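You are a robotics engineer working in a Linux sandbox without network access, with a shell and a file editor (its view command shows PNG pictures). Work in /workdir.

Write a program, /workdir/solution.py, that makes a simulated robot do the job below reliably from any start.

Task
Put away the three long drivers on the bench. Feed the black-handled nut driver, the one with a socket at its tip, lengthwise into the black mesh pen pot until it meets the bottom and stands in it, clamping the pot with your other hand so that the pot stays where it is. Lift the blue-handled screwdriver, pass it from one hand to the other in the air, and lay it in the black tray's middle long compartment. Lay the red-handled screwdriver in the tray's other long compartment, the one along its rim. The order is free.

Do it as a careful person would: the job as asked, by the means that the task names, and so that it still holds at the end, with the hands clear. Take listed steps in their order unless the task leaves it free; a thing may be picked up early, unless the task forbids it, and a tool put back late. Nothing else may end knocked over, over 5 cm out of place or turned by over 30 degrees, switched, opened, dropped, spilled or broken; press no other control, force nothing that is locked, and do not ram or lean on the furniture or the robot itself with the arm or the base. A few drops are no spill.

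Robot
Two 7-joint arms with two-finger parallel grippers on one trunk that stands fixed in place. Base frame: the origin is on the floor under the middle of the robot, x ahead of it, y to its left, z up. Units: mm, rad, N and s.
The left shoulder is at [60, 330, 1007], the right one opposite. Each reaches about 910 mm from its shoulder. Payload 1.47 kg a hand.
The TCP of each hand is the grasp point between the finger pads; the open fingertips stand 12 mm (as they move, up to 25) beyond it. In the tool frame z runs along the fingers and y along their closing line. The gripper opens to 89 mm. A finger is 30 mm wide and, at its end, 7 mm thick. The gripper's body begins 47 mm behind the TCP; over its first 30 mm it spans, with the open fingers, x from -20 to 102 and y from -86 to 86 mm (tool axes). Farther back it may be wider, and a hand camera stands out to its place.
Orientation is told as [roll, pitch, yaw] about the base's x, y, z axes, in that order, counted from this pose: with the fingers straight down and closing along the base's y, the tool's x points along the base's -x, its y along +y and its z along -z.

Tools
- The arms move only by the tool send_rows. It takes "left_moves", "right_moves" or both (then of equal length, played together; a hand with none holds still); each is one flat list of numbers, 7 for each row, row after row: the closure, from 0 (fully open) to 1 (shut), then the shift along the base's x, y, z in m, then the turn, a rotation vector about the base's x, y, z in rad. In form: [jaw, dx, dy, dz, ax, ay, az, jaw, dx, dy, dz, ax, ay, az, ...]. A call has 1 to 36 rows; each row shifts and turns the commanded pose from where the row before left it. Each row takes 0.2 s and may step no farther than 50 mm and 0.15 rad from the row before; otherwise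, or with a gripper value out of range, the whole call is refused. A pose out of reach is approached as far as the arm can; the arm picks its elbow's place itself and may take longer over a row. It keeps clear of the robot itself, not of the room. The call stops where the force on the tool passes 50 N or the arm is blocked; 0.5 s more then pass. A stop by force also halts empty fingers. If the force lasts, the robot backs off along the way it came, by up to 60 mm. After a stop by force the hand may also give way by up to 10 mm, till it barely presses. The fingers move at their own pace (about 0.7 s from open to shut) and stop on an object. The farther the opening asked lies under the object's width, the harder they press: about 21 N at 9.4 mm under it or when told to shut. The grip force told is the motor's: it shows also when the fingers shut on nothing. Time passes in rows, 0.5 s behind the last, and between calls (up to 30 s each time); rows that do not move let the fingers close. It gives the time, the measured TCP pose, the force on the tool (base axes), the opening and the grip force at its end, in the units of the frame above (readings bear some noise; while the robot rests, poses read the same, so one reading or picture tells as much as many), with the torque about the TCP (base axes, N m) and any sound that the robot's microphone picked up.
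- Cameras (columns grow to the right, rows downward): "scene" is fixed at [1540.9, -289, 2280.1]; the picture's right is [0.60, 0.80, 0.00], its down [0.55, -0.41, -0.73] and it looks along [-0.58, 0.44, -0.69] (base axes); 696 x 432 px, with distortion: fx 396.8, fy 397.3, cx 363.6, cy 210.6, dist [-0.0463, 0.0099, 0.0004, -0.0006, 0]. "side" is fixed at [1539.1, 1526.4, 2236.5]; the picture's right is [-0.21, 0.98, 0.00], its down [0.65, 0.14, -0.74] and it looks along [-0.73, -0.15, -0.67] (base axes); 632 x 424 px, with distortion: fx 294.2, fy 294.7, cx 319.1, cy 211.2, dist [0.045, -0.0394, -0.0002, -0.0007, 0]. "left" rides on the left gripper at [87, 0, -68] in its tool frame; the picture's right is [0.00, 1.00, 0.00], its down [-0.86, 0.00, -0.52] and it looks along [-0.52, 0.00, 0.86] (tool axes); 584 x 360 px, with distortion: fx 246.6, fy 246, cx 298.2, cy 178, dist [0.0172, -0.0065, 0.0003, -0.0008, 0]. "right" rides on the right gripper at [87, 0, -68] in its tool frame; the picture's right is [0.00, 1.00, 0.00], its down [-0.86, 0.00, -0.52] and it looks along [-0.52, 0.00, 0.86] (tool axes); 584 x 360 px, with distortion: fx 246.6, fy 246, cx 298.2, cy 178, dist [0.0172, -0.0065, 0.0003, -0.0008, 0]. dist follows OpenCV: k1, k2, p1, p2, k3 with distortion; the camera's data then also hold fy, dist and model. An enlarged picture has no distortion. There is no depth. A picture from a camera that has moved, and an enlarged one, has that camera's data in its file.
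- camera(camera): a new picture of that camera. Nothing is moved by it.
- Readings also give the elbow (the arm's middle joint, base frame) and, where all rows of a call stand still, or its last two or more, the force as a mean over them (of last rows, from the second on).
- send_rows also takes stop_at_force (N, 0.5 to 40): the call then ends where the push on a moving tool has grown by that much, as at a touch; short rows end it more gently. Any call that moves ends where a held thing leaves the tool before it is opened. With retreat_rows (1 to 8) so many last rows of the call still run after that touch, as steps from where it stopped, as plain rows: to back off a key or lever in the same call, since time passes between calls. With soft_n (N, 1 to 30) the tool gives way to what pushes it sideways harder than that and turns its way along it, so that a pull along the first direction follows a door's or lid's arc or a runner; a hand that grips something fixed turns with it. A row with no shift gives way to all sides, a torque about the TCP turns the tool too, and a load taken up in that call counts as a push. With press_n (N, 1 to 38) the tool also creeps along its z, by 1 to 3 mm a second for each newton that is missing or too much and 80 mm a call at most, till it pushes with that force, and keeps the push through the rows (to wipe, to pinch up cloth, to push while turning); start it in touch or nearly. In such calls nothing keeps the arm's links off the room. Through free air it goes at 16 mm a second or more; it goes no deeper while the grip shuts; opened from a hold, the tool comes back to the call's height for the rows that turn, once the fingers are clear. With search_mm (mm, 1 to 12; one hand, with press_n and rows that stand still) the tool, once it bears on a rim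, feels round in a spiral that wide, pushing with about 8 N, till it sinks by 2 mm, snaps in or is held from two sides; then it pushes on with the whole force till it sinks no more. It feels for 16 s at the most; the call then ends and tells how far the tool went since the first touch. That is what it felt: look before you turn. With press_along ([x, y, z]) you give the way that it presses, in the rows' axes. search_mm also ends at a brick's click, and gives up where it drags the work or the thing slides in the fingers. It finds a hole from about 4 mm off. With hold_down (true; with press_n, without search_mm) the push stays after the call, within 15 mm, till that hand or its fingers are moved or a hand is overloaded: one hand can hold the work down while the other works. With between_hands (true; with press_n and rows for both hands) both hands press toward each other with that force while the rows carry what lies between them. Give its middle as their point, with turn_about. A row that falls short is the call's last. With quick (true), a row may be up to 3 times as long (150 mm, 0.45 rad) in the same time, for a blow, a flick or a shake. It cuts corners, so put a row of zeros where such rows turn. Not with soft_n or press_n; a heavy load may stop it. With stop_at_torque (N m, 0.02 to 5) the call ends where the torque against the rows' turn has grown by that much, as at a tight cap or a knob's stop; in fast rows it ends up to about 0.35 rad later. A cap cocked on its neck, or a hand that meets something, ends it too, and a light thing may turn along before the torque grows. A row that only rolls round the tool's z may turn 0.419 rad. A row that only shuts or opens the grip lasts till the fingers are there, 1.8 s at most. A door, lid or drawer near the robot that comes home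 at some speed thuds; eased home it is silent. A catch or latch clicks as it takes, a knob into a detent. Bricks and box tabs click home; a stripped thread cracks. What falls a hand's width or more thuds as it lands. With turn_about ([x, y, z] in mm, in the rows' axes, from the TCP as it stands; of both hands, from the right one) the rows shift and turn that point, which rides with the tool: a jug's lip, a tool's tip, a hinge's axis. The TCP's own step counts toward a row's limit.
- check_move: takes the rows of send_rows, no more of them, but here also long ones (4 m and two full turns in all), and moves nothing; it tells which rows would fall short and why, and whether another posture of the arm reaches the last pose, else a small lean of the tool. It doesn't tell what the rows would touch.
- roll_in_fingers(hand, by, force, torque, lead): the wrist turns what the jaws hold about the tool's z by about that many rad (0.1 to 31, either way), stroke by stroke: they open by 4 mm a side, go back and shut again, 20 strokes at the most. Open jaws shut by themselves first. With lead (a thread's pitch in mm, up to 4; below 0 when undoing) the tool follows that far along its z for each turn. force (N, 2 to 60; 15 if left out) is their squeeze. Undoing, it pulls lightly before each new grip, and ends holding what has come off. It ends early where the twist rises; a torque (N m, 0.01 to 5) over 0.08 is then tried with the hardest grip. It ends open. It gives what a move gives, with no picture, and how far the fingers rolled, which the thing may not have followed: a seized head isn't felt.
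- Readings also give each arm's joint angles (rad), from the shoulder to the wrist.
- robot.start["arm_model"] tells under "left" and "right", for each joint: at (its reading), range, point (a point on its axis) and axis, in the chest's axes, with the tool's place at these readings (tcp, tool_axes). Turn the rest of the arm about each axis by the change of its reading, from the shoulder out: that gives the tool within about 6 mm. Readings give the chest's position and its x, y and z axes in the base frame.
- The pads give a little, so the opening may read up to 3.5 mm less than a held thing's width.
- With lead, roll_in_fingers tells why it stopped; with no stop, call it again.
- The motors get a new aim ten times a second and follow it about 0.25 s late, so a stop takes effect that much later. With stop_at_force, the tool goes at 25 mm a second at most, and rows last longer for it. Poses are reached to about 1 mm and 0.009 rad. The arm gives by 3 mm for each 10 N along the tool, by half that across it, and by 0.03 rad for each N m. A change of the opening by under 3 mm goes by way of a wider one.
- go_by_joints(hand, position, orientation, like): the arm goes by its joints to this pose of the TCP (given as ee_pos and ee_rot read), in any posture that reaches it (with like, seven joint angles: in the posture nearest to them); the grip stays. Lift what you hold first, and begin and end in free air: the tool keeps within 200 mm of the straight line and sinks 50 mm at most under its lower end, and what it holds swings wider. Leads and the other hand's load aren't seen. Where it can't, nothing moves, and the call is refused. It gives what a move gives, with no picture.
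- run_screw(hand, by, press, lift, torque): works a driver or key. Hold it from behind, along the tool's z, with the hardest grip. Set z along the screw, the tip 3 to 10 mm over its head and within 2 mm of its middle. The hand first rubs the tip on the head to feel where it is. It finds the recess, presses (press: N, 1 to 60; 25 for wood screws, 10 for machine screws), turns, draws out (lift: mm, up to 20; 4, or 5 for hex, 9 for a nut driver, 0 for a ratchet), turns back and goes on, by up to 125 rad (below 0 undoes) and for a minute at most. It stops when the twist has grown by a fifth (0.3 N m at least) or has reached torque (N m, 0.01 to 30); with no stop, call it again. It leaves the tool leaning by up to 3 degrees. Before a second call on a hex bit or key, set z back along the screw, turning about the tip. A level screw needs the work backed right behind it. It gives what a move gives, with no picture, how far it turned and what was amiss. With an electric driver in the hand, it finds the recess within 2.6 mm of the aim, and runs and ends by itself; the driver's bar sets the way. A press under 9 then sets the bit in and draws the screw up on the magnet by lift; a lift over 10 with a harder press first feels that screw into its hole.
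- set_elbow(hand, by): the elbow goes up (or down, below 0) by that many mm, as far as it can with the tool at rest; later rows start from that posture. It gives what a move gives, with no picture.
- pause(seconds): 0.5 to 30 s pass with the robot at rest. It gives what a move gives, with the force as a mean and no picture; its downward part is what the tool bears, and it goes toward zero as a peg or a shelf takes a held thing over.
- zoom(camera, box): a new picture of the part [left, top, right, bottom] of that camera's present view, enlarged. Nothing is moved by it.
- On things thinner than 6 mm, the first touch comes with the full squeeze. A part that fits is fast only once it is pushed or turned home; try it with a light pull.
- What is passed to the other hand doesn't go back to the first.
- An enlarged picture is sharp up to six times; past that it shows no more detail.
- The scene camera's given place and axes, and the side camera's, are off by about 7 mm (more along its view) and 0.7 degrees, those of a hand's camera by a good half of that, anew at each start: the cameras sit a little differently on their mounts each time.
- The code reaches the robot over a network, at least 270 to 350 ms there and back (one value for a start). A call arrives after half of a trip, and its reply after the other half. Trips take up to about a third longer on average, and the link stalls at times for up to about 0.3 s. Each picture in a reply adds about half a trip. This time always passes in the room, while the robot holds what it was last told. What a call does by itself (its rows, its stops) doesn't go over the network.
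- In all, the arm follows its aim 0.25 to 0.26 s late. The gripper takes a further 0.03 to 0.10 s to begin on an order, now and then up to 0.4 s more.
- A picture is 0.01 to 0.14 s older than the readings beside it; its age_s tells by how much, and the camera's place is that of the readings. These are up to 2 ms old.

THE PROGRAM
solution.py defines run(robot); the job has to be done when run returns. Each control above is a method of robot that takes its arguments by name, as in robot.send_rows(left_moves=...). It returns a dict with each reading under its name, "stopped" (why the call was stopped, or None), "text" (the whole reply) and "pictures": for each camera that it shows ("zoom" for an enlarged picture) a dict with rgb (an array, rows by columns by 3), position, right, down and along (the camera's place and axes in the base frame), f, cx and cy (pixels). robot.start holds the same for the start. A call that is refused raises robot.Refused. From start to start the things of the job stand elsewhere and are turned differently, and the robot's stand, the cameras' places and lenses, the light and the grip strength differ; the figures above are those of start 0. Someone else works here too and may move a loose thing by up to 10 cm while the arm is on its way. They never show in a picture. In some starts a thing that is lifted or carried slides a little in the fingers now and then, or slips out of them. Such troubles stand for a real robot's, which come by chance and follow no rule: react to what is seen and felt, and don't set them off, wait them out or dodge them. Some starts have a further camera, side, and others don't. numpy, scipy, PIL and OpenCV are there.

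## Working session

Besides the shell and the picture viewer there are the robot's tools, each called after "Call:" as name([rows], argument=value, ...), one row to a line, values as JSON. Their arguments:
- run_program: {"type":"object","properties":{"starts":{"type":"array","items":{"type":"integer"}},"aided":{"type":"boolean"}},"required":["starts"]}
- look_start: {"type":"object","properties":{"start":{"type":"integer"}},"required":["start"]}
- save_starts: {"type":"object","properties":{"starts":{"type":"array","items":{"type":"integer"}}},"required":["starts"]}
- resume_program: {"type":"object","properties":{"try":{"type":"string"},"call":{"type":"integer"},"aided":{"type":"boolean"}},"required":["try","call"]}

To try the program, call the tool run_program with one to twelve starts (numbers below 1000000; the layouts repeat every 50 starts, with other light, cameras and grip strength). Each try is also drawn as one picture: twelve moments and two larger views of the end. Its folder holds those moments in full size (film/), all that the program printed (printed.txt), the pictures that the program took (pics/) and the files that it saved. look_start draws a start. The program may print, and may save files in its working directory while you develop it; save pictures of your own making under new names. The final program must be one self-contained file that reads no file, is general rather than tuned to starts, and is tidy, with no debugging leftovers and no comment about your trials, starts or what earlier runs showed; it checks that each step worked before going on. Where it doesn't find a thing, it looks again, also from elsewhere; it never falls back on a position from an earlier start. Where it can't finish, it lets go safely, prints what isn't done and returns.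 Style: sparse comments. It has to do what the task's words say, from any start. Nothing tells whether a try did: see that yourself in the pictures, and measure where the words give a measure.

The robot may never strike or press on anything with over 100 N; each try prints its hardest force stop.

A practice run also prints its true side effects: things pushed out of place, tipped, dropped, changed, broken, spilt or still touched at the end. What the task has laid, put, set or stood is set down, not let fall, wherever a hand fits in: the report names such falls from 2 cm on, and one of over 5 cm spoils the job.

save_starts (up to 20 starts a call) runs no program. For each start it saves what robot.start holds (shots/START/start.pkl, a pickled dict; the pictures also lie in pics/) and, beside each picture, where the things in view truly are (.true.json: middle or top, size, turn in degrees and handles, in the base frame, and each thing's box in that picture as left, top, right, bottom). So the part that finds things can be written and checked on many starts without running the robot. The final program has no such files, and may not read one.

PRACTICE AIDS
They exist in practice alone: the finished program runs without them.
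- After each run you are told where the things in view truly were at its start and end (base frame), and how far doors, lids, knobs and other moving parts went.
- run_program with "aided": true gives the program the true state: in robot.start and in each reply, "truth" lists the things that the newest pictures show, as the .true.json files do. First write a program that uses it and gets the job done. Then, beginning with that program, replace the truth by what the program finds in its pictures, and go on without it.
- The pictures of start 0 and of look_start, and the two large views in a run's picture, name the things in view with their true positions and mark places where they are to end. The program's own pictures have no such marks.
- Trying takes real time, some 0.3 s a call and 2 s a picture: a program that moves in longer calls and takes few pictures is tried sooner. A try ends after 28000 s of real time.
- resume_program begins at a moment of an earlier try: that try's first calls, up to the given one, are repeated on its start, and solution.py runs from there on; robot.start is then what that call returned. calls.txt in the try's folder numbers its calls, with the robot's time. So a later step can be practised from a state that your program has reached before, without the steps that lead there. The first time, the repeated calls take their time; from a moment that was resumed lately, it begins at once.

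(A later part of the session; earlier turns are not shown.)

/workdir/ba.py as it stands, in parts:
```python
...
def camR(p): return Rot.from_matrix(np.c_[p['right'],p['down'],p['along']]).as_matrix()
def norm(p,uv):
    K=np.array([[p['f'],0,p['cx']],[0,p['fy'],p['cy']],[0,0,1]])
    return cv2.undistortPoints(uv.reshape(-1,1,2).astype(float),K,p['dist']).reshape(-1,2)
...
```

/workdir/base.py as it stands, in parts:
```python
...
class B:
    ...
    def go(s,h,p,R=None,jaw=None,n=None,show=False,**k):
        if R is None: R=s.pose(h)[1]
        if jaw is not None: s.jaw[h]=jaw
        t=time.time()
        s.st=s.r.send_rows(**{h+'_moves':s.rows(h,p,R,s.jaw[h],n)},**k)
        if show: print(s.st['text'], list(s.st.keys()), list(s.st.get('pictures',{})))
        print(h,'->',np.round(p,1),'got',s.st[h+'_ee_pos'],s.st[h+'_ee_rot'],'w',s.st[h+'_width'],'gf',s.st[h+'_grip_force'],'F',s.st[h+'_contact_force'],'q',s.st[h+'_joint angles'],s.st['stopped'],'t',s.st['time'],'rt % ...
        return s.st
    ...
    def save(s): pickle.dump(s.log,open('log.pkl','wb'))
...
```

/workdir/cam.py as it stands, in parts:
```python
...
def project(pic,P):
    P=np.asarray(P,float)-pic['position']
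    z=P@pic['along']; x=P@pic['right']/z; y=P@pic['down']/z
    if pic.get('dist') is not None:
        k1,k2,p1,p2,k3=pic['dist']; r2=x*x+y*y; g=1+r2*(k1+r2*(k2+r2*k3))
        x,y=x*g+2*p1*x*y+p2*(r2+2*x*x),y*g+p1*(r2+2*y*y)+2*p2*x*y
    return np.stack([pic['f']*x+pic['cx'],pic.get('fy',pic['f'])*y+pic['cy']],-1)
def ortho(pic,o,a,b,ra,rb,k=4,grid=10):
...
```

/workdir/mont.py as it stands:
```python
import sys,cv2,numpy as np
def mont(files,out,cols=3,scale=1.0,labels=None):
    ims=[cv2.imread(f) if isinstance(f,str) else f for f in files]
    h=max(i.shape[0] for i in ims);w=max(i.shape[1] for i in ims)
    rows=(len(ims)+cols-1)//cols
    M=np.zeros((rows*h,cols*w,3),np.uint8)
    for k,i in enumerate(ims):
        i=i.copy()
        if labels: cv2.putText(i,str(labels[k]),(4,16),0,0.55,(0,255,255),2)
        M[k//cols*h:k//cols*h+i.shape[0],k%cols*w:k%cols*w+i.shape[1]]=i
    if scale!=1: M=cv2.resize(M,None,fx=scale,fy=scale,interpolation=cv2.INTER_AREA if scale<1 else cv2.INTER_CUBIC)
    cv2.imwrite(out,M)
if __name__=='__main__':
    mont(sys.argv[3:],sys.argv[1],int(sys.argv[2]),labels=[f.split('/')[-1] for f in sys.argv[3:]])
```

View /workdir/v/a.png

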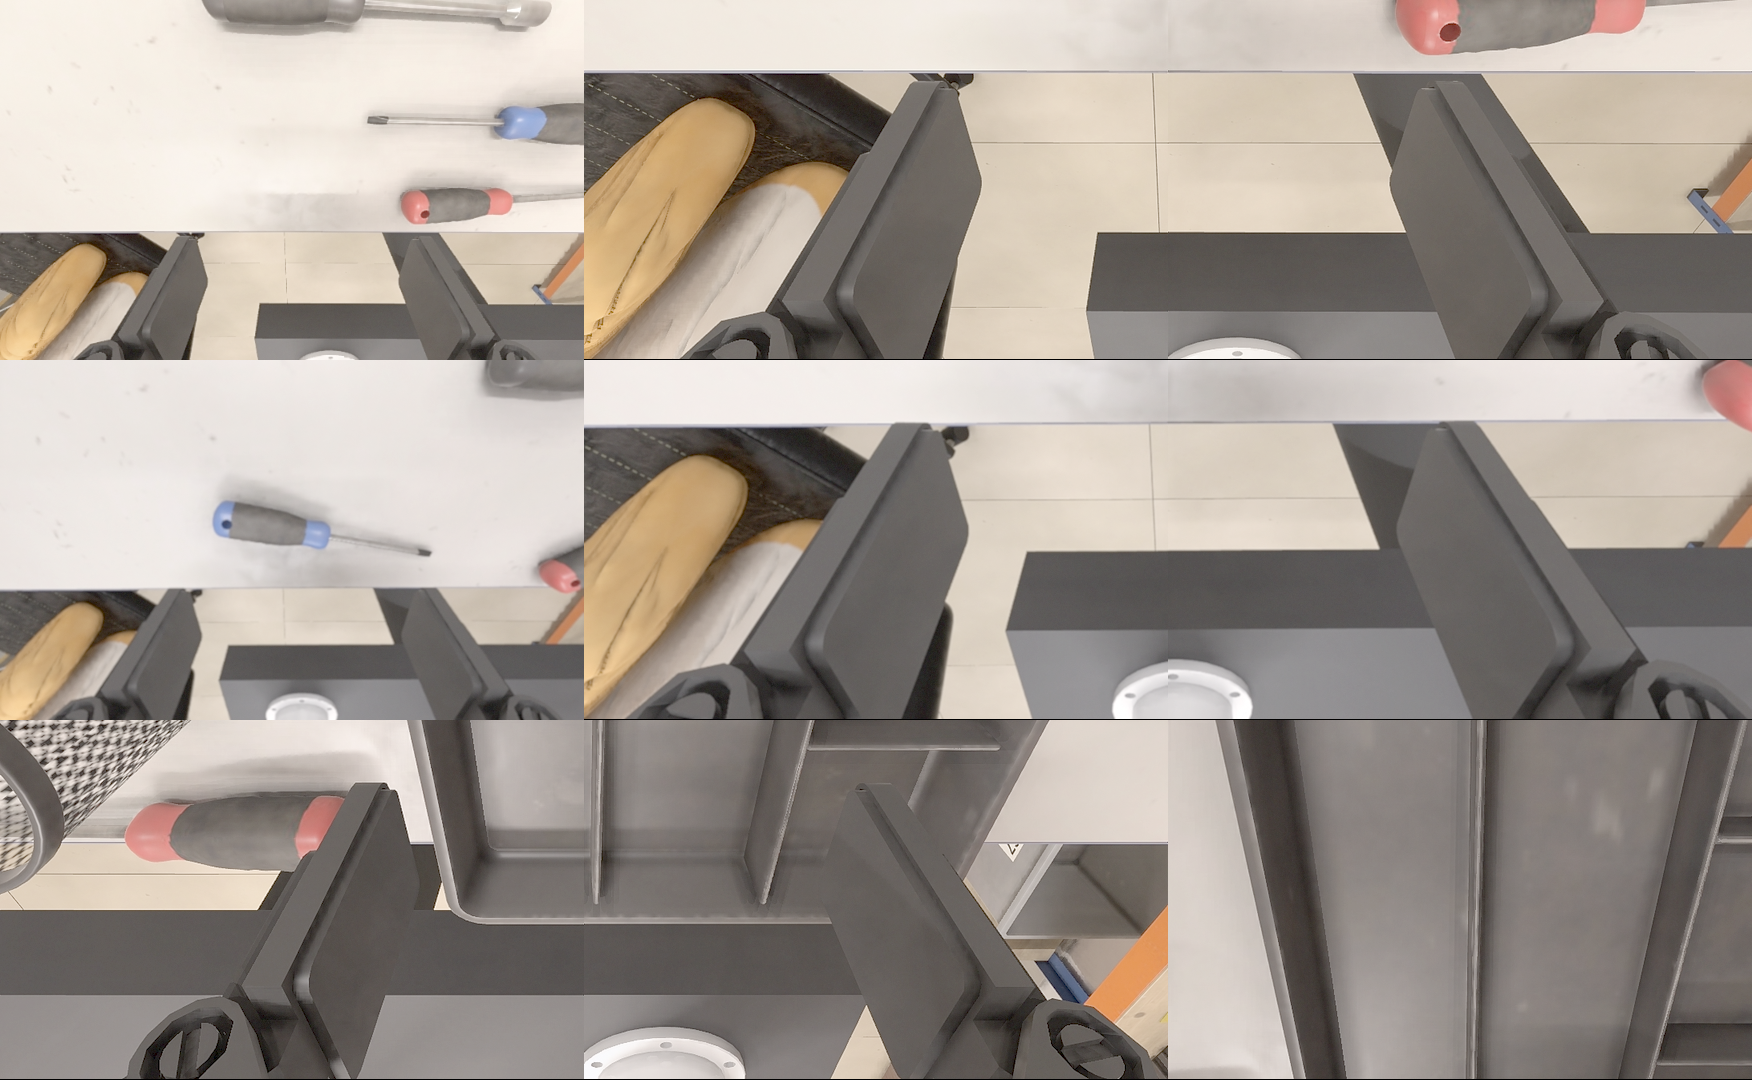

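```bash
cd /workdir; cat > fing.py <<'E'
import pickle,cv2,numpy as np
from base import *
from cam import *
from mont import mont
from scipy.optimize import least_squares
from scipy.ndimage import map_coordinates,gaussian_filter
np.set_printoptions(precision=2,suppress=True,linewidth=170)
AL=np.array([-.5173,0,.8558]); CAMR=np.c_[[0,1,0],np.cross(AL,[0,1,0]),AL]; CAMP=np.array([86.6,0,-67.5])
# lines: (start,end) in (x, y beyond pad face, z), outward normal
LINES=np.array([[[15,2.5,12],[15,5.5,12]],[[12,0,12],[-12,0,12]],[[-15,0,9],[-15,0,-9]],[[15,6.5,10.5],[15,6.5,1]],[[9,12,-6],[9,12,-22]]],float)
NRM=np.array([[0,0,1],[0,-1,0],[0,-1,0],[0,1,0],[0,1,0]],float)
NP=[3,12,14,8,14]
def model(lines,w):
    P=[];T=[];N=[];I=[]
    for s in(1,-1):
        for i,(l,n,k) in enumerate(zip(lines,NRM,NP)):
            f=np.array([1,s,1]); l=(l+[0,w/2,0])*f
            P+=list(np.linspace(l[0],l[1],k)); T+=[(l[1]-l[0])/np.linalg.norm(l[1]-l[0])]*k; N+=[n*f]*k; I+=[i]*k
    return np.array(P),np.array(T),np.array(N),np.array(I)
def toolcam(p,x):
    R=CAMR@Rot.from_rotvec(x[3:6]*1e-3).as_matrix()
    return dict(p,position=CAMP+CAMR@x[:3],right=R[:,0],down=R[:,1],along=R[:,2])
def normals(c,P,T,N):
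    uv=project(c,P); t=project(c,P+T*.1)-uv; n=np.c_[-t[:,1],t[:,0]]; n/=np.linalg.norm(n,axis=1)[:,None]
    return uv,n*np.sign(((project(c,P+N*.1)-uv)*n).sum(1))[:,None]
def search(g,uv,n,reach):
    s=np.arange(-reach-3,reach+3.01,.25)
    q=uv[:,None]+n[:,None]*s[None,:,None]
    v=map_coordinates(g,[q[...,1],q[...,0]],order=1,mode='nearest')
    d=(v[:,8:]-v[:,:-8]); s=s[4:-4]
    sc=d/(v[:,:-8]+v[:,8:]+60)*0+d
    inside=np.maximum.accumulate(v[:,:-8],1)*0+np.c_[np.repeat(v[:,:1],4,1),v[:,:-12]]
    sc=d*(inside<75)
    k=np.clip(sc.argmax(1),1,len(s)-2); i=np.arange(len(k))
    a,b,c=d[i,k-1],d[i,k],d[i,k+1]
    return s[k]+.25*np.clip(.5*(a-c)/np.minimum(a-2*b+c,-1e-6),-1,1),sc[i,k]
def fit(p,g,w,lines,x=None):
    P,T,N,I=model(lines,w)
    if x is None:
        # coarse grid over the mount's shift
        best=-1e9; gs=gaussian_filter(g,1.5)
        for dx in np.arange(-9,9.1,1.5):
            for dy in np.arange(-9,9.1,1.5):
                for dz in np.arange(-15,15.1,2.5):
                    y=np.array([dx,dy,dz,0,0,0]); uv,n=normals(toolcam(p,y),P,T,N)
                    f=lambda q:map_coordinates(gs,[q[:,1],q[:,0]],order=1,mode='nearest')
                    sc=np.clip(f(uv+3*n)-f(uv-3*n),-60,60).sum()-np.maximum(f(uv-4*n)-60,0).sum()
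                    if sc>best: best,x=sc,y
    for reach in(5,3,2):
        uv,n=normals(toolcam(p,x),P,T,N); o,st=search(g,uv,n,reach); tg=uv+n*o[:,None]
        wt=np.clip((st-15)/40,0,1)*(uv[:,1]<355)
        r=least_squares(lambda x:np.r_[((project(toolcam(p,x),P)-tg)*n).sum(1)*wt/.3,x[:3]/5,x[3:]/7],x,loss='soft_l1'); x=r.x
    e=((project(toolcam(p,x),P)-tg)*n).sum(1)
    return x,(tg,n,wt,e,I)
def gray(p): return p['rgb'].astype(np.float32).mean(2)
if __name__=='__main__':
    ims=[]
    for s in(0,6,9):
        L=pickle.load(open(f'runs/006_start{s}/log.pkl','rb'))
        for h in('left','right'):
            ps=[x[3]['pictures'][h] for x in L if x[0]=='view' and x[1]==h]
            g=np.percentile([gray(p) for p in ps],80,axis=0)
            x,(tg,n,wt,e,I)=fit(ps[0],g,88.9,LINES); print(s,h,x,[np.median(e[I==i]).round(2) for i in range(5)])
            im=cv2.resize(cv2.cvtColor(g.astype(np.uint8),cv2.COLOR_GRAY2BGR),None,fx=3,fy=3,interpolation=cv2.INTER_CUBIC)
            for q in project(toolcam(ps[0],x),model(LINES,88.9)[0]): cv2.circle(im,tuple(((q+.5)*3).astype(int)),1,(0,0,255),-1)
            ims.append(im[640:,150:1650])
    mont(ims[:3],'v/a.png',1)
E
time python3 fing.py
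```

```text
0 left [-1.94 -1.1   3.74 14.25 -1.13  0.89] [np.float64(2.42), np.float64(-0.12), np.float64(-0.76), np.float64(-0.47), np.float64(-0.13)]
0 right [ 0.38  1.7  -5.53 16.52 -5.67 -3.59] [np.float64(1.99), np.float64(-0.16), np.float64(-0.67), np.float64(-0.43), np.float64(-0.14)]
6 left [-1.98  2.33  9.41  4.4   3.94  1.31] [np.float64(2.28), np.float64(-0.13), np.float64(-0.38), np.float64(-0.47), np.float64(-0.07)]
6 right [-0.61  0.01 -0.94  6.5   0.88  3.2 ] [np.float64(1.9), np.float64(-0.09), np.float64(-0.53), np.float64(-0.37), np.float64(-0.12)]
9 left [ 1.9   3.46  6.97 12.71 -0.66  3.46] [np.float64(2.14), np.float64(-0.13), np.float64(-0.67), np.float64(-0.67), np.float64(-0.08)]
9 right [-0.9   0.37  2.86 14.7   2.45 -1.06] [np.float64(2.41), np.float64(-0.2), np.float64(-0.9), np.float64(-0.56), np.float64(-0.08)]
real	0m3.660s
user	0m3.280s
sys	0m0.177s
```

View /workdir/v/a.png

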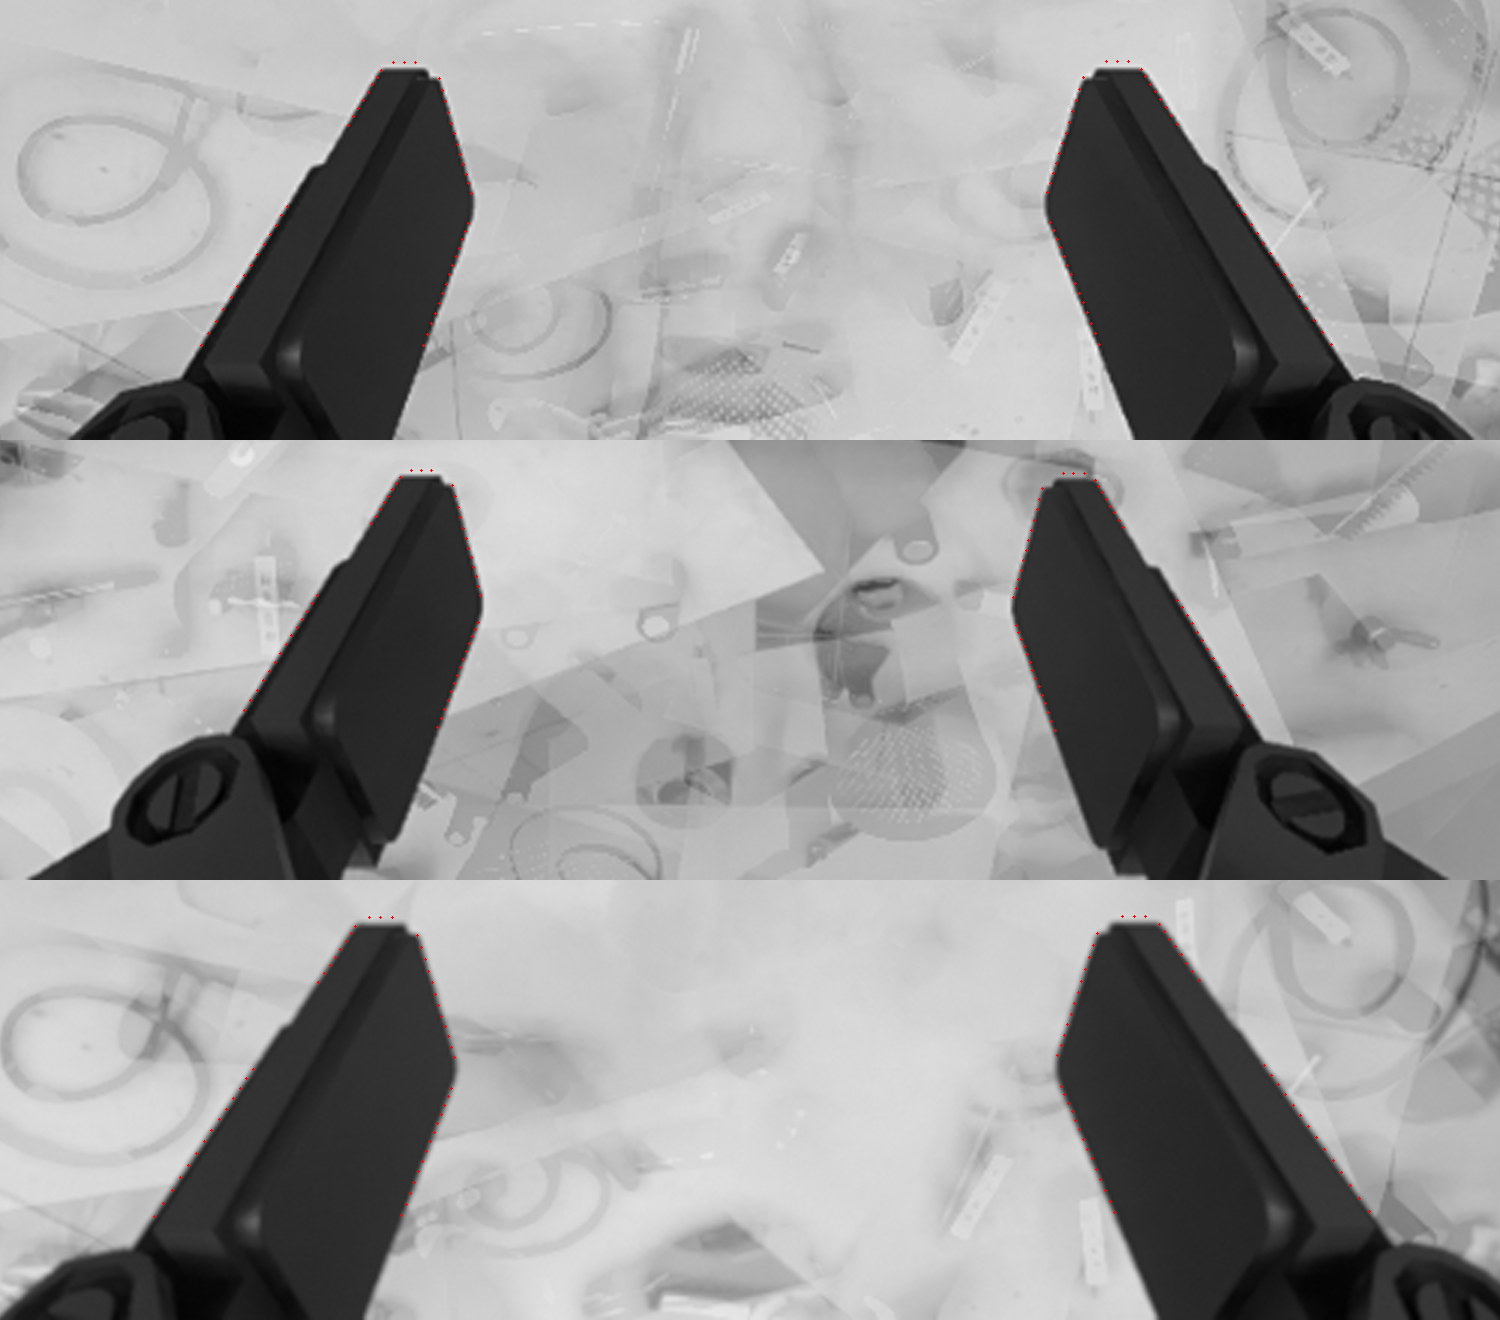

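```bash
cd /workdir; cat > ba2.py <<'E'
import pickle,cv2,numpy as np
from base import *
from cam import *
from fing import *
from ba import camR,norm
def shifted(p,x):
    R=camR(p); R2=R@Rot.from_rotvec(x[3:6]*1e-3).as_matrix()
    return dict(p,position=p['position']+R@x[:3],right=R2[:,0],down=R2[:,1],along=R2[:,2])
def solve(run,h,x0):
    L=[x for x in pickle.load(open(f'runs/{run}/log.pkl','rb')) if x[0]=='view' and x[1]==h]
    P=[x[3]['pictures'][h] for x in L]; n=len(P)
    c=np.mean([p['position']+p['along']*(750-p['position'][2])/p['along'][2] for p in P],0)
    X,Y=np.meshgrid(np.arange(-170,400,1.)+c[0],np.arange(-400,400,1.)+c[1]); W=np.stack([X,Y,X*0+755],-1)
    O=[];M=[]
    for p in P:
        q=shifted(p,x0); uv=project(q,W).astype(np.float32); g=gray(p); m=np.full(g.shape,255,np.uint8); m[215:,40:225]=0; m[215:,370:560]=0
        o=cv2.remap(g,uv[...,0],uv[...,1],cv2.INTER_CUBIC); o=np.log(np.maximum(o,0)+40); o=cv2.GaussianBlur(o,(0,0),1)-cv2.GaussianBlur(o,(0,0),8)
        O.append(np.clip(128+o*200,0,255).astype(np.uint8)); mm=cv2.remap(m,uv[...,0],uv[...,1],cv2.INTER_NEAREST); mm[(W-q['position'])@q['along']<50]=0
        M.append(cv2.erode(mm,np.ones((21,21))))
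    obs=[];k=0
    for i in range(n):
        pts=cv2.goodFeaturesToTrack(O[i],150,.02,12,mask=M[i],blockSize=9)
        tr=[[(i,p[0])] for p in pts]
        for j in range(n):
            if j==i: continue
            q,st,_=cv2.calcOpticalFlowPyrLK(O[i],O[j],pts,None,winSize=(17,17),maxLevel=1)
            for t,a,b,s in zip(tr,pts[:,0],q[:,0],st[:,0]):
                if s and 10<b[0]<X.shape[1]-10 and 10<b[1]<X.shape[0]-10 and M[j][int(b[1]),int(b[0])]:
                    A=cv2.getRectSubPix(O[i],(17,17),tuple(a));Bb=cv2.getRectSubPix(O[j],(17,17),tuple(b))
                    if cv2.matchTemplate(A,Bb,cv2.TM_CCOEFF_NORMED)[0,0]>.9: t.append((j,b))
        for t in tr:
            if len(t)>=4:
                for j,b in t: obs.append((k,j,*norm(P[j],project(shifted(P[j],x0),np.array([X[0,0]+b[0],Y[0,0]+b[1],755.])))[0]))
                k+=1
    obs=np.array(obs);K,J=obs[:,0].astype(int),obs[:,1].astype(int)
    Rs=np.array([camR(p) for p in P]); ts=np.array([p['position'] for p in P])
    def res(x,free,full=False):
        d=x[7:].reshape(n,6)*[.2,.2,.2,.001,.001,.001]*free
        R=(Rs@Rot.from_rotvec(x[3:6]*1e-3+d[:,3:]).as_matrix())[J]; t=(ts+np.einsum('nij,nj->ni',Rs,x[:3]+d[:,:3]))[J]
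        m=obs[:,2:]*(1+x[6]*1e-3*(free>1))
        a=np.einsum('nij,nj->ni',R,np.c_[m,np.ones(len(m))]); a/=np.linalg.norm(a,axis=1)[:,None]
        Q=np.eye(3)-a[:,:,None]*a[:,None]; A=np.zeros((k,3,3)); b=np.zeros((k,3)); np.add.at(A,K,Q); np.add.at(b,K,np.einsum('nij,nj->ni',Q,t))
        Xp=np.linalg.solve(A,b[...,None])[...,0]; c=np.einsum('nji,nj->ni',R,Xp[K]-t); e=(c[:,:2]/c[:,2:]-m)*246
        if full: return e,Xp
        return np.r_[e.ravel()/.5,x[:3]/4,x[3:6]/7,x[6]/10,x[7:]]
    out=[]
    for free in(0,1,1.01):
        x=np.r_[x0,0,np.zeros(6*n)]
        x=least_squares(res,x,args=(free,),loss='soft_l1',max_nfev=25).x; e,Xp=res(x,free,True)
        hz=Xp[:,2]; hz=hz[(hz>743)&(hz<756)]
        print('  ',run,h,free,k,np.median(abs(e)).round(3),x[:7],'z',np.percentile(hz,[10,25,50])); out.append(x)
    return out
if __name__=='__main__':
    R={}
    for s in(0,1,6,9):
        L=pickle.load(open(f'runs/006_start{s}/log.pkl','rb'))
        for h in('left','right'):
            ps=[x[3]['pictures'][h] for x in L if x[0]=='view' and x[1]==h]
            g=np.percentile([gray(p) for p in ps],80,axis=0)
            x,_=fit(ps[0],g,88.9,LINES); print(s,h,'fingers',x)
            R[s,h]=solve(f'006_start{s}',h,x*[1,1,1,0,1,1]-[0,1.3,1.3,0,0,0])
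    pickle.dump(R,open('ba.pkl','wb'))
E
time python3 ba2.py
```

```text
0 left fingers [-1.94 -1.1   3.74 14.25 -1.13  0.89]
   006_start0 left 0 162 0.306 [-2.04 -2.39 -0.15  2.3  -0.46 -6.24  0.  ] z [749.64 751.   752.63]
   006_start0 left 1 162 0.297 [-1.97 -2.68 -0.55  0.51 -0.49 -6.74 -0.  ] z [749.74 751.62 752.78]
   006_start0 left 1.01 162 0.302 [ -2.11  -3.76  -1.11  -4.16  -0.03  -7.75 -26.44] z [750.77 751.79 752.93]
0 right fingers [ 0.38  1.7  -5.53 16.52 -5.67 -3.59]
   006_start0 right 0 121 0.198 [ 0.44 -0.37 -7.44  0.65 -6.36 -4.97  0.  ] z [750.   750.8  752.48]
   006_start0 right 1 121 0.183 [ 1.45 -0.67 -5.12  0.26 -8.87 -1.61 -0.  ] z [749.99 750.45 751.85]
   006_start0 right 1.01 121 0.222 [  0.48  -2.93  -2.26  -6.67  -6.01 -10.61 -37.2 ] z [749.34 749.83 752.33]
1 left fingers [ 0.28  3.41  7.    6.68  6.16 -1.49]
   006_start1 left 0 150 0.242 [ 0.91  2.69  5.58 -0.55  4.95  4.93  0.  ] z [748.03 749.69 751.82]
   006_start1 left 1 150 0.218 [ 1.44  2.52  4.32 -1.54  3.55  7.34  0.  ] z [748.97 750.64 752.15]
   006_start1 left 1.01 150 0.222 [  0.58   0.51   4.72  -8.26   5.86   2.7  -38.77] z [749.36 750.7  752.26]
1 right fingers [-5.44  1.91  1.24 14.44 -3.61 -2.28]
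   006_start1 right 0 103 0.242 [-5.7   0.3   2.98  1.79  0.99  2.3   0.  ] z [749.72 751.42 752.9 ]
   006_start1 right 1 103 0.218 [-5.41  0.01  1.52  0.57  0.21  3.28  0.  ] z [750.2  751.49 753.39]
   006_start1 right 1.01 103 0.303 [ -6.18  -4.31   7.53 -11.33   3.62  -8.18 -74.11] z [747.25 750.81 752.05]
6 left fingers [-1.98  2.33  9.41  4.4   3.94  1.31]
   006_start6 left 0 163 0.263 [-2.23  1.38  6.65 -0.4   3.91 -1.79  0.  ] z [748.71 750.78 752.82]
   006_start6 left 1 163 0.226 [-1.54  1.1   5.78 -1.11  2.01  3.12 -0.  ] z [749.   751.14 752.95]
   006_start6 left 1.01 163 0.24 [ -2.18  -0.44   4.46  -6.88   3.7   -1.22 -30.04] z [749.61 751.41 753.61]
6 right fingers [-0.61  0.01 -0.94  6.5   0.88  3.2 ]
   006_start6 right 0 146 0.236 [-0.73 -1.5  -1.71 -3.97  1.8   3.87  0.  ] z [750.5  751.32 753.16]
   006_start6 right 1 146 0.208 [-0.52 -1.41 -1.34 -3.94  1.43  3.48 -0.  ] z [750.84 751.54 753.48]
   006_start6 right 1.01 146 0.261 [ -2.53  -3.97   3.61 -12.62   6.87 -10.55 -51.6 ] z [750.19 751.08 753.06]
9 left fingers [ 1.9   3.46  6.97 12.71 -0.66  3.46]
   006_start9 left 0 153 0.301 [ 1.33  2.24  4.36  1.33  0.75 -3.83  0.  ] z [749.31 750.38 751.79]
   006_start9 left 1 153 0.243 [ 2.27  2.24  4.82  1.74 -2.19  5.31  0.  ] z [748.93 750.24 751.53]
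   006_start9 left 1.01 153 0.249 [  1.51   0.07   4.14  -5.78  -0.08   0.77 -39.66] z [749.65 750.48 751.51]
9 right fingers [-0.9   0.37  2.86 14.7   2.45 -1.06]
   006_start9 right 0 93 0.231 [-1.12 -1.78  3.11  2.37  2.3  -3.44  0.  ] z [750.71 751.27 752.75]
   006_start9 right 1 93 0.241 [ 0.5  -1.84  4.45  2.8  -2.08  5.25 -0.  ] z [749.87 750.39 751.97]Traceback (most recent call last):
  File "/workdir/ba2.py", line 61, in <module>
    R[s,h]=solve(f'006_start{s}',h,x*[1,1,1,0,1,1]-[0,1.3,1.3,0,0,0])
           ~~~~~^^^^^^^^^^^^^^^^^^^^^^^^^^^^^^^^^^^^^^^^^^^^^^^^^^^^^
  File "/workdir/ba2.py", line 51, in solve
    print('  ',run,h,free,k,np.median(abs(e)).round(3),x[:7],'z',np.percentile(hz,[10,25,50])); out.append(x)
                                                                 ~~~~~~~~~~~~~^^^^^^^^^^^^^^^
    return _quantile_unchecked(
        a, q, axis, out, overwrite_input, method, keepdims, weights)
    return _ureduce(a,
                    func=_quantile_ureduce_func,
    ...<5 lines>...
                    overwrite_input=overwrite_input,
                    method=method)
    r = func(a, **kwargs)
    result = _quantile(arr,
                       quantiles=q,
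    ...<2 lines>...
                       out=out,
                       weights=wgt)
    slices_having_nans = np.isnan(arr[-1, ...])
                                  ~~~^^^^^^^^^
IndexError: index -1 is out of bounds for axis 0 with size 0

real	0m16.172s
user	0m19.491s
sys	0m1.078s
```

```bash
cd /workdir; sed -i 's/for free in(0,1,1.01)/for free in(0,1)/' ba2.py; python3 ba2.py > /dev/null; cat > fing2.py <<'E'
from fing import *
BA=pickle.load(open('ba.pkl','rb'))
D=[]
for s in(0,1,6,9):
    L=pickle.load(open(f'runs/006_start{s}/log.pkl','rb'))
    for h in('left','right'):
        V=[x for x in L if x[0]=='view' and x[1]==h]
        ps=[x[3]['pictures'][h] for x in V]
        D.append((ps[0],np.percentile([gray(p) for p in ps],80,axis=0),np.mean([x[4][h+'_width'] for x in V]),(BA[s,h][0][:6]+BA[s,h][1][:6])/2))
lines=LINES.copy(); lines[0,:,2]-=1; lines[2,1,2]=-14
free=np.array([np.abs(l[1]-l[0])<1e-9 for l in lines])
L0=lines.copy()
def mk(v):
    d=np.zeros((5,3)); d[free]=v[:10]; l=L0+d[:,None]; l[4,1,1]+=v[10]; return l
v=np.zeros(11)
for it in range(3):
    F=[fit(p,g,88.9,mk(v)) for p,g,w,b in D]
    def res(u):
        P=model(mk(u[:11]),88.9)[0]; r=[u[:10]/1.5,u[10:11]/1]
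        for k,((p,g,w,b),(x,(tg,n,wt,e,I))) in enumerate(zip(D,F)):
            x=u[11+6*k:17+6*k]
            r+=[((project(toolcam(p,x),P)-tg)*n).sum(1)*wt/.3,(x-b)/[.6,.4,1.2,1.5,1.5,5]]
        return np.concatenate(r)
    v=least_squares(res,np.r_[v,np.concatenate([f[0] for f in F])],loss='soft_l1').x[:11]
print(mk(v).round(2).tolist())
for p,g,w,b in D:
    x,(tg,n,wt,e,I)=fit(p,g,88.9,mk(v)); print(w.round(2),x,x-b,np.array([np.median(e[I==i]) for i in range(5)]),e.std().round(2))
np.save('lines.npy',mk(v))
X=[]
for s in range(50):
    d=pickle.load(open(f'shots/{s}/start.pkl','rb'))
    for h in('left','right'):
        p=d['pictures'][h]; x,(tg,n,wt,e,I)=fit(p,gray(p),88.9,mk(v)); X.append([*x,np.median(abs(e[wt>.5])),wt.mean()])
X=np.array(X); print(X.mean(0),X.std(0),X.min(0),X.max(0),sep='\n')
E
time python3 fing2.py
```

```text
[[[15.37, 2.5, 10.43], [15.37, 5.5, 10.43]], [[12.0, 0.29, 11.49], [-12.0, 0.29, 11.49]], [[-14.41, -0.06, 9.0], [-14.41, -0.06, -14.0]], [[15.89, 6.87, 10.5], [15.89, 6.87, 1.0]], [[8.08, 13.67, -6.0], [8.08, 13.76, -22.0]]]
88.9 [-2.49 -2.81  2.72  1.39  2.78 -0.43] [-0.49 -0.27  3.07 -0.02  3.26  6.06] [ 0.05 -0.03 -0.02 -0.01 -0.01] 0.23
88.9 [ 0.18 -0.31 -6.65  1.65 -4.74 -4.87] [-0.76  0.22 -0.37  1.19  2.88 -1.58] [ 0.09 -0.03  0.05 -0.04  0.04] 0.23
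88.9 [ 0.29  2.38  5.76 -0.3   6.17 -1.75] [-0.89 -0.23  0.81  0.75  1.92 -7.89] [-0.1   0.06  0.05 -0.04  0.04] 0.22
88.5 [-6.35  0.32  0.19  2.96  2.74 -3.28] [-0.79  0.16 -2.06  1.78  2.14 -6.07] [ 0.1  -0.04 -0.07 -0.12 -0.04] 0.36
88.7 [-2.14  1.5   8.1  -0.33  5.19  1.22] [-0.25  0.26  1.88  0.43  2.23  0.56] [-0.1   0.03  0.21  0.07  0.06] 0.3
88.6 [-0.58 -1.42 -2.29 -3.52  0.93  4.01] [ 0.04  0.04 -0.76  0.44 -0.68  0.34] [-0.08  0.07  0.06 -0.01  0.04] 0.31
88.4 [ 2.01  2.07  5.85  1.58 -1.52  3.05] [ 0.21 -0.17  1.26  0.05 -0.8   2.3 ] [ 0.01  0.02 -0.07 -0.09 -0.01] 0.27
88.8 [-0.91 -1.06  1.62  4.9   2.29 -1.06] [-0.6   0.75 -2.16  2.32  2.18 -1.97] [ 0.14 -0.07 -0.11 -0.13 -0.03] 0.37
[-0.39  0.36  1.1   0.47  2.1  -0.25  0.14  0.88]
[2.18 2.3  4.09 4.35 4.21 3.87 0.03 0.06]
[ -5.97  -5.49  -9.64  -7.53  -8.39 -21.93   0.07   0.66]
[ 4.78  5.42 12.95 14.01 17.65  6.39  0.32  0.98]
real	0m53.705s
user	0m53.099s
sys	0m0.171s
```

```bash
cd /workdir; cat > meas.py <<'E'
from ba2 import *
BA=pickle.load(open('ba.pkl','rb'))
def cal(s,h): return (BA[s,h][0][:6]+BA[s,h][1][:6])/2
L=pickle.load(open('runs/004_start0/log.pkl','rb'))
P=[shifted(list(r['pictures'].values())[0],cal(0,c)) for t,c,b,r,s in L]
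def g(im): return (255*(im/255.)**.7).astype(np.uint8)
out=[]
for pi,c,yaw,Ln in [(3,[470,179,765.5],-87,204),(3,[550,220,765.5],90,214),(5,[633,333,765],-93,229),(0,[633,333,765],-93,229)]:
    a=np.array([np.cos(np.radians(yaw)),np.sin(np.radians(yaw)),0]); b=np.cross([0,0,1],a)
    out.append(g(ortho(P[pi],np.array(c)-a*Ln/2,a,b,(-12,240),(-24,24),6)))
mont(out,'v/a.png',1)
# pixel convention
for i in(0,2,4,6,8):
    a,z=P[i],P[i+1]; h,w=z['rgb'].shape[:2]; u,v=np.meshgrid(np.arange(w),np.arange(h))
    d=z['position']+100*(z['along']+((u-z['cx'])/z['f'])[...,None]*z['right']+((v-z['cy'])/z['f'])[...,None]*z['down'])
    uv=project(dict(a,position=z['position'],right=z['right'],down=z['down'],along=z['along']),d).astype(np.float32)
    A=cv2.remap(gray(a),uv[...,0],uv[...,1],cv2.INTER_CUBIC); M=np.eye(2,3,dtype=np.float32)
    M=cv2.findTransformECC(gray(z),A,M,cv2.MOTION_TRANSLATION)[1]; k=z['f']/a['f']; print(k,M[:,2]/k,-.5+.5/k)
E
python3 meas.py
```

```text
2.923357664233577 [-0.44  0.19] -0.3289637952559301
1.942822384428224 [-0.17  0.12] -0.2426424546023795
1.47242497972425 [-0.1   0.17] -0.16042412558523828
1.3852392538523928 [-0.09  0.03] -0.13905152224824363
1.997161394971614 [ 0.08 -0.17] -0.2496446700507614
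```

View /workdir/v/a.png

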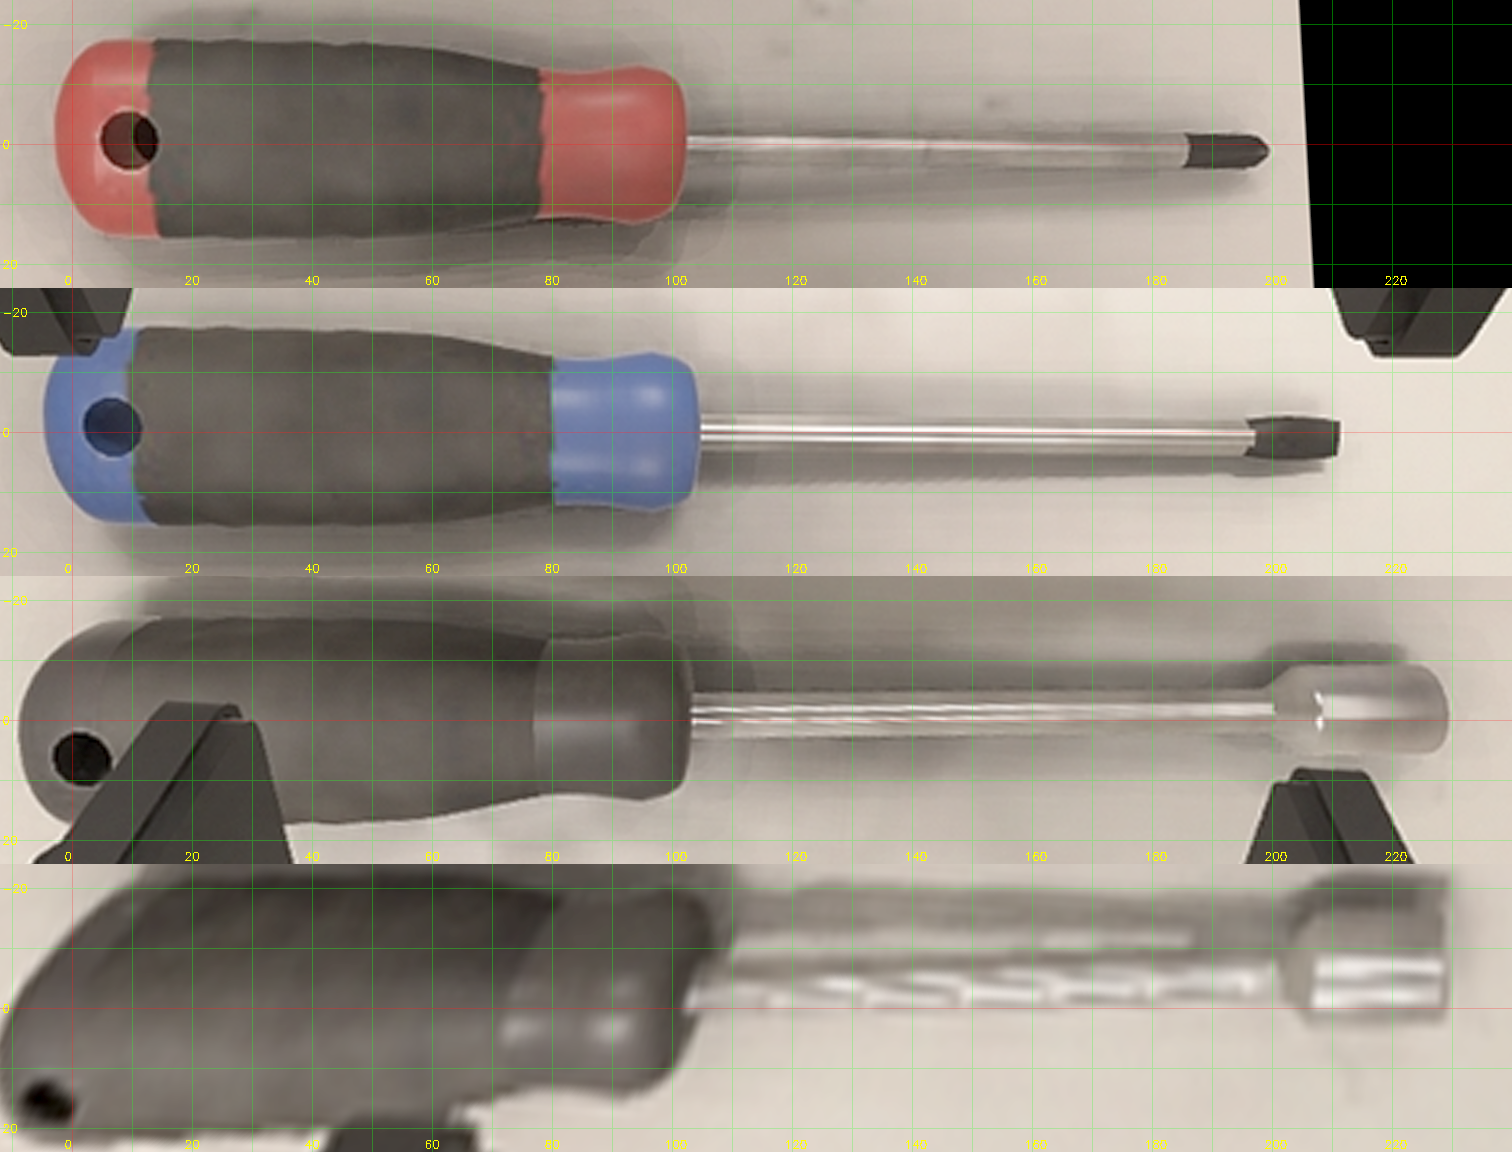

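```bash
cd /workdir; cat > meas2.py <<'E'
from ba2 import *
BA=pickle.load(open('ba.pkl','rb'))
def cal(s,h): return (BA[s,h][0][:6]+BA[s,h][1][:6])/2
def g(im): return (255*(im/255.)**.6).astype(np.uint8)
L=pickle.load(open('runs/006_start0/log.pkl','rb'))
V=[shifted(x[3]['pictures']['right'],cal(0,'right')) for x in L if x[0]=='view' and x[1]=='right']
X,Y,Z=np.eye(3)
c=np.array([550,-320,0.])
# plane sweep over a y-z and an x-z section of the tray
def sweep(axis,other,rng,orng):
    a=np.arange(*rng,.25); z=np.arange(795,745,-.25); A,Zz=np.meshgrid(a,z); S=[]
    for p in V:
        gi=gaussian_filter(gray(p),.5); acc=[]
        for o in np.linspace(*orng,12):
            uv=project(p,c+A[...,None]*axis+o*other+Zz[...,None]*Z); acc.append(map_coordinates(gi,[uv[...,1],uv[...,0]],order=1))
        m=np.log(np.mean(acc,0)+10); S.append(np.abs(np.gradient(m,axis=1)))
    im=np.clip(np.mean(np.sqrt(S),0)**2*6000,0,255).astype(np.uint8); im=cv2.cvtColor(im,cv2.COLOR_GRAY2BGR)
    for v in range(rng[0],rng[1],10): cv2.line(im,((v-rng[0])*4,0),((v-rng[0])*4,6),(0,255,0)); cv2.putText(im,str(v),((v-rng[0])*4-10,18),0,.33,(0,255,255))
    for v in range(750,795,5): cv2.line(im,(0,(795-v)*4),(12,(795-v)*4),(0,255,0)); cv2.putText(im,str(v),(14,(795-v)*4+3),0,.33,(0,255,255))
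    return im
s1=sweep(Y,X,(-140,140),(-35,35)); s2=sweep(X,Y,(-170,170),(-90,-50))
L4=pickle.load(open('runs/004_start0/log.pkl','rb'))
P=[shifted(list(r['pictures'].values())[0],cal(0,cc)) for t,cc,b,r,s in L4]
o1=g(ortho(P[6],c+783*Z,Y,X,(-135,135),(-165,165),2,10)); o2=g(ortho(P[9],np.array([610,-15,846.]),Y,X,(-55,55),(-55,55),6,10))
o3=g(ortho(P[9],np.array([610,-15,752.]),Y,X,(-55,55),(-55,55),4,10))
M=np.zeros((1070,1650,3),np.uint8); M[:200,:s1.shape[1]]=s1; M[205:405,:s2.shape[1]]=s2; M[410:,:540]=o1; M[410:,545:1205]=o2; M[410:850,1210:]=o3
cv2.imwrite('v/a.png',M)
E
python3 meas2.py
```

```text
(no output)
```

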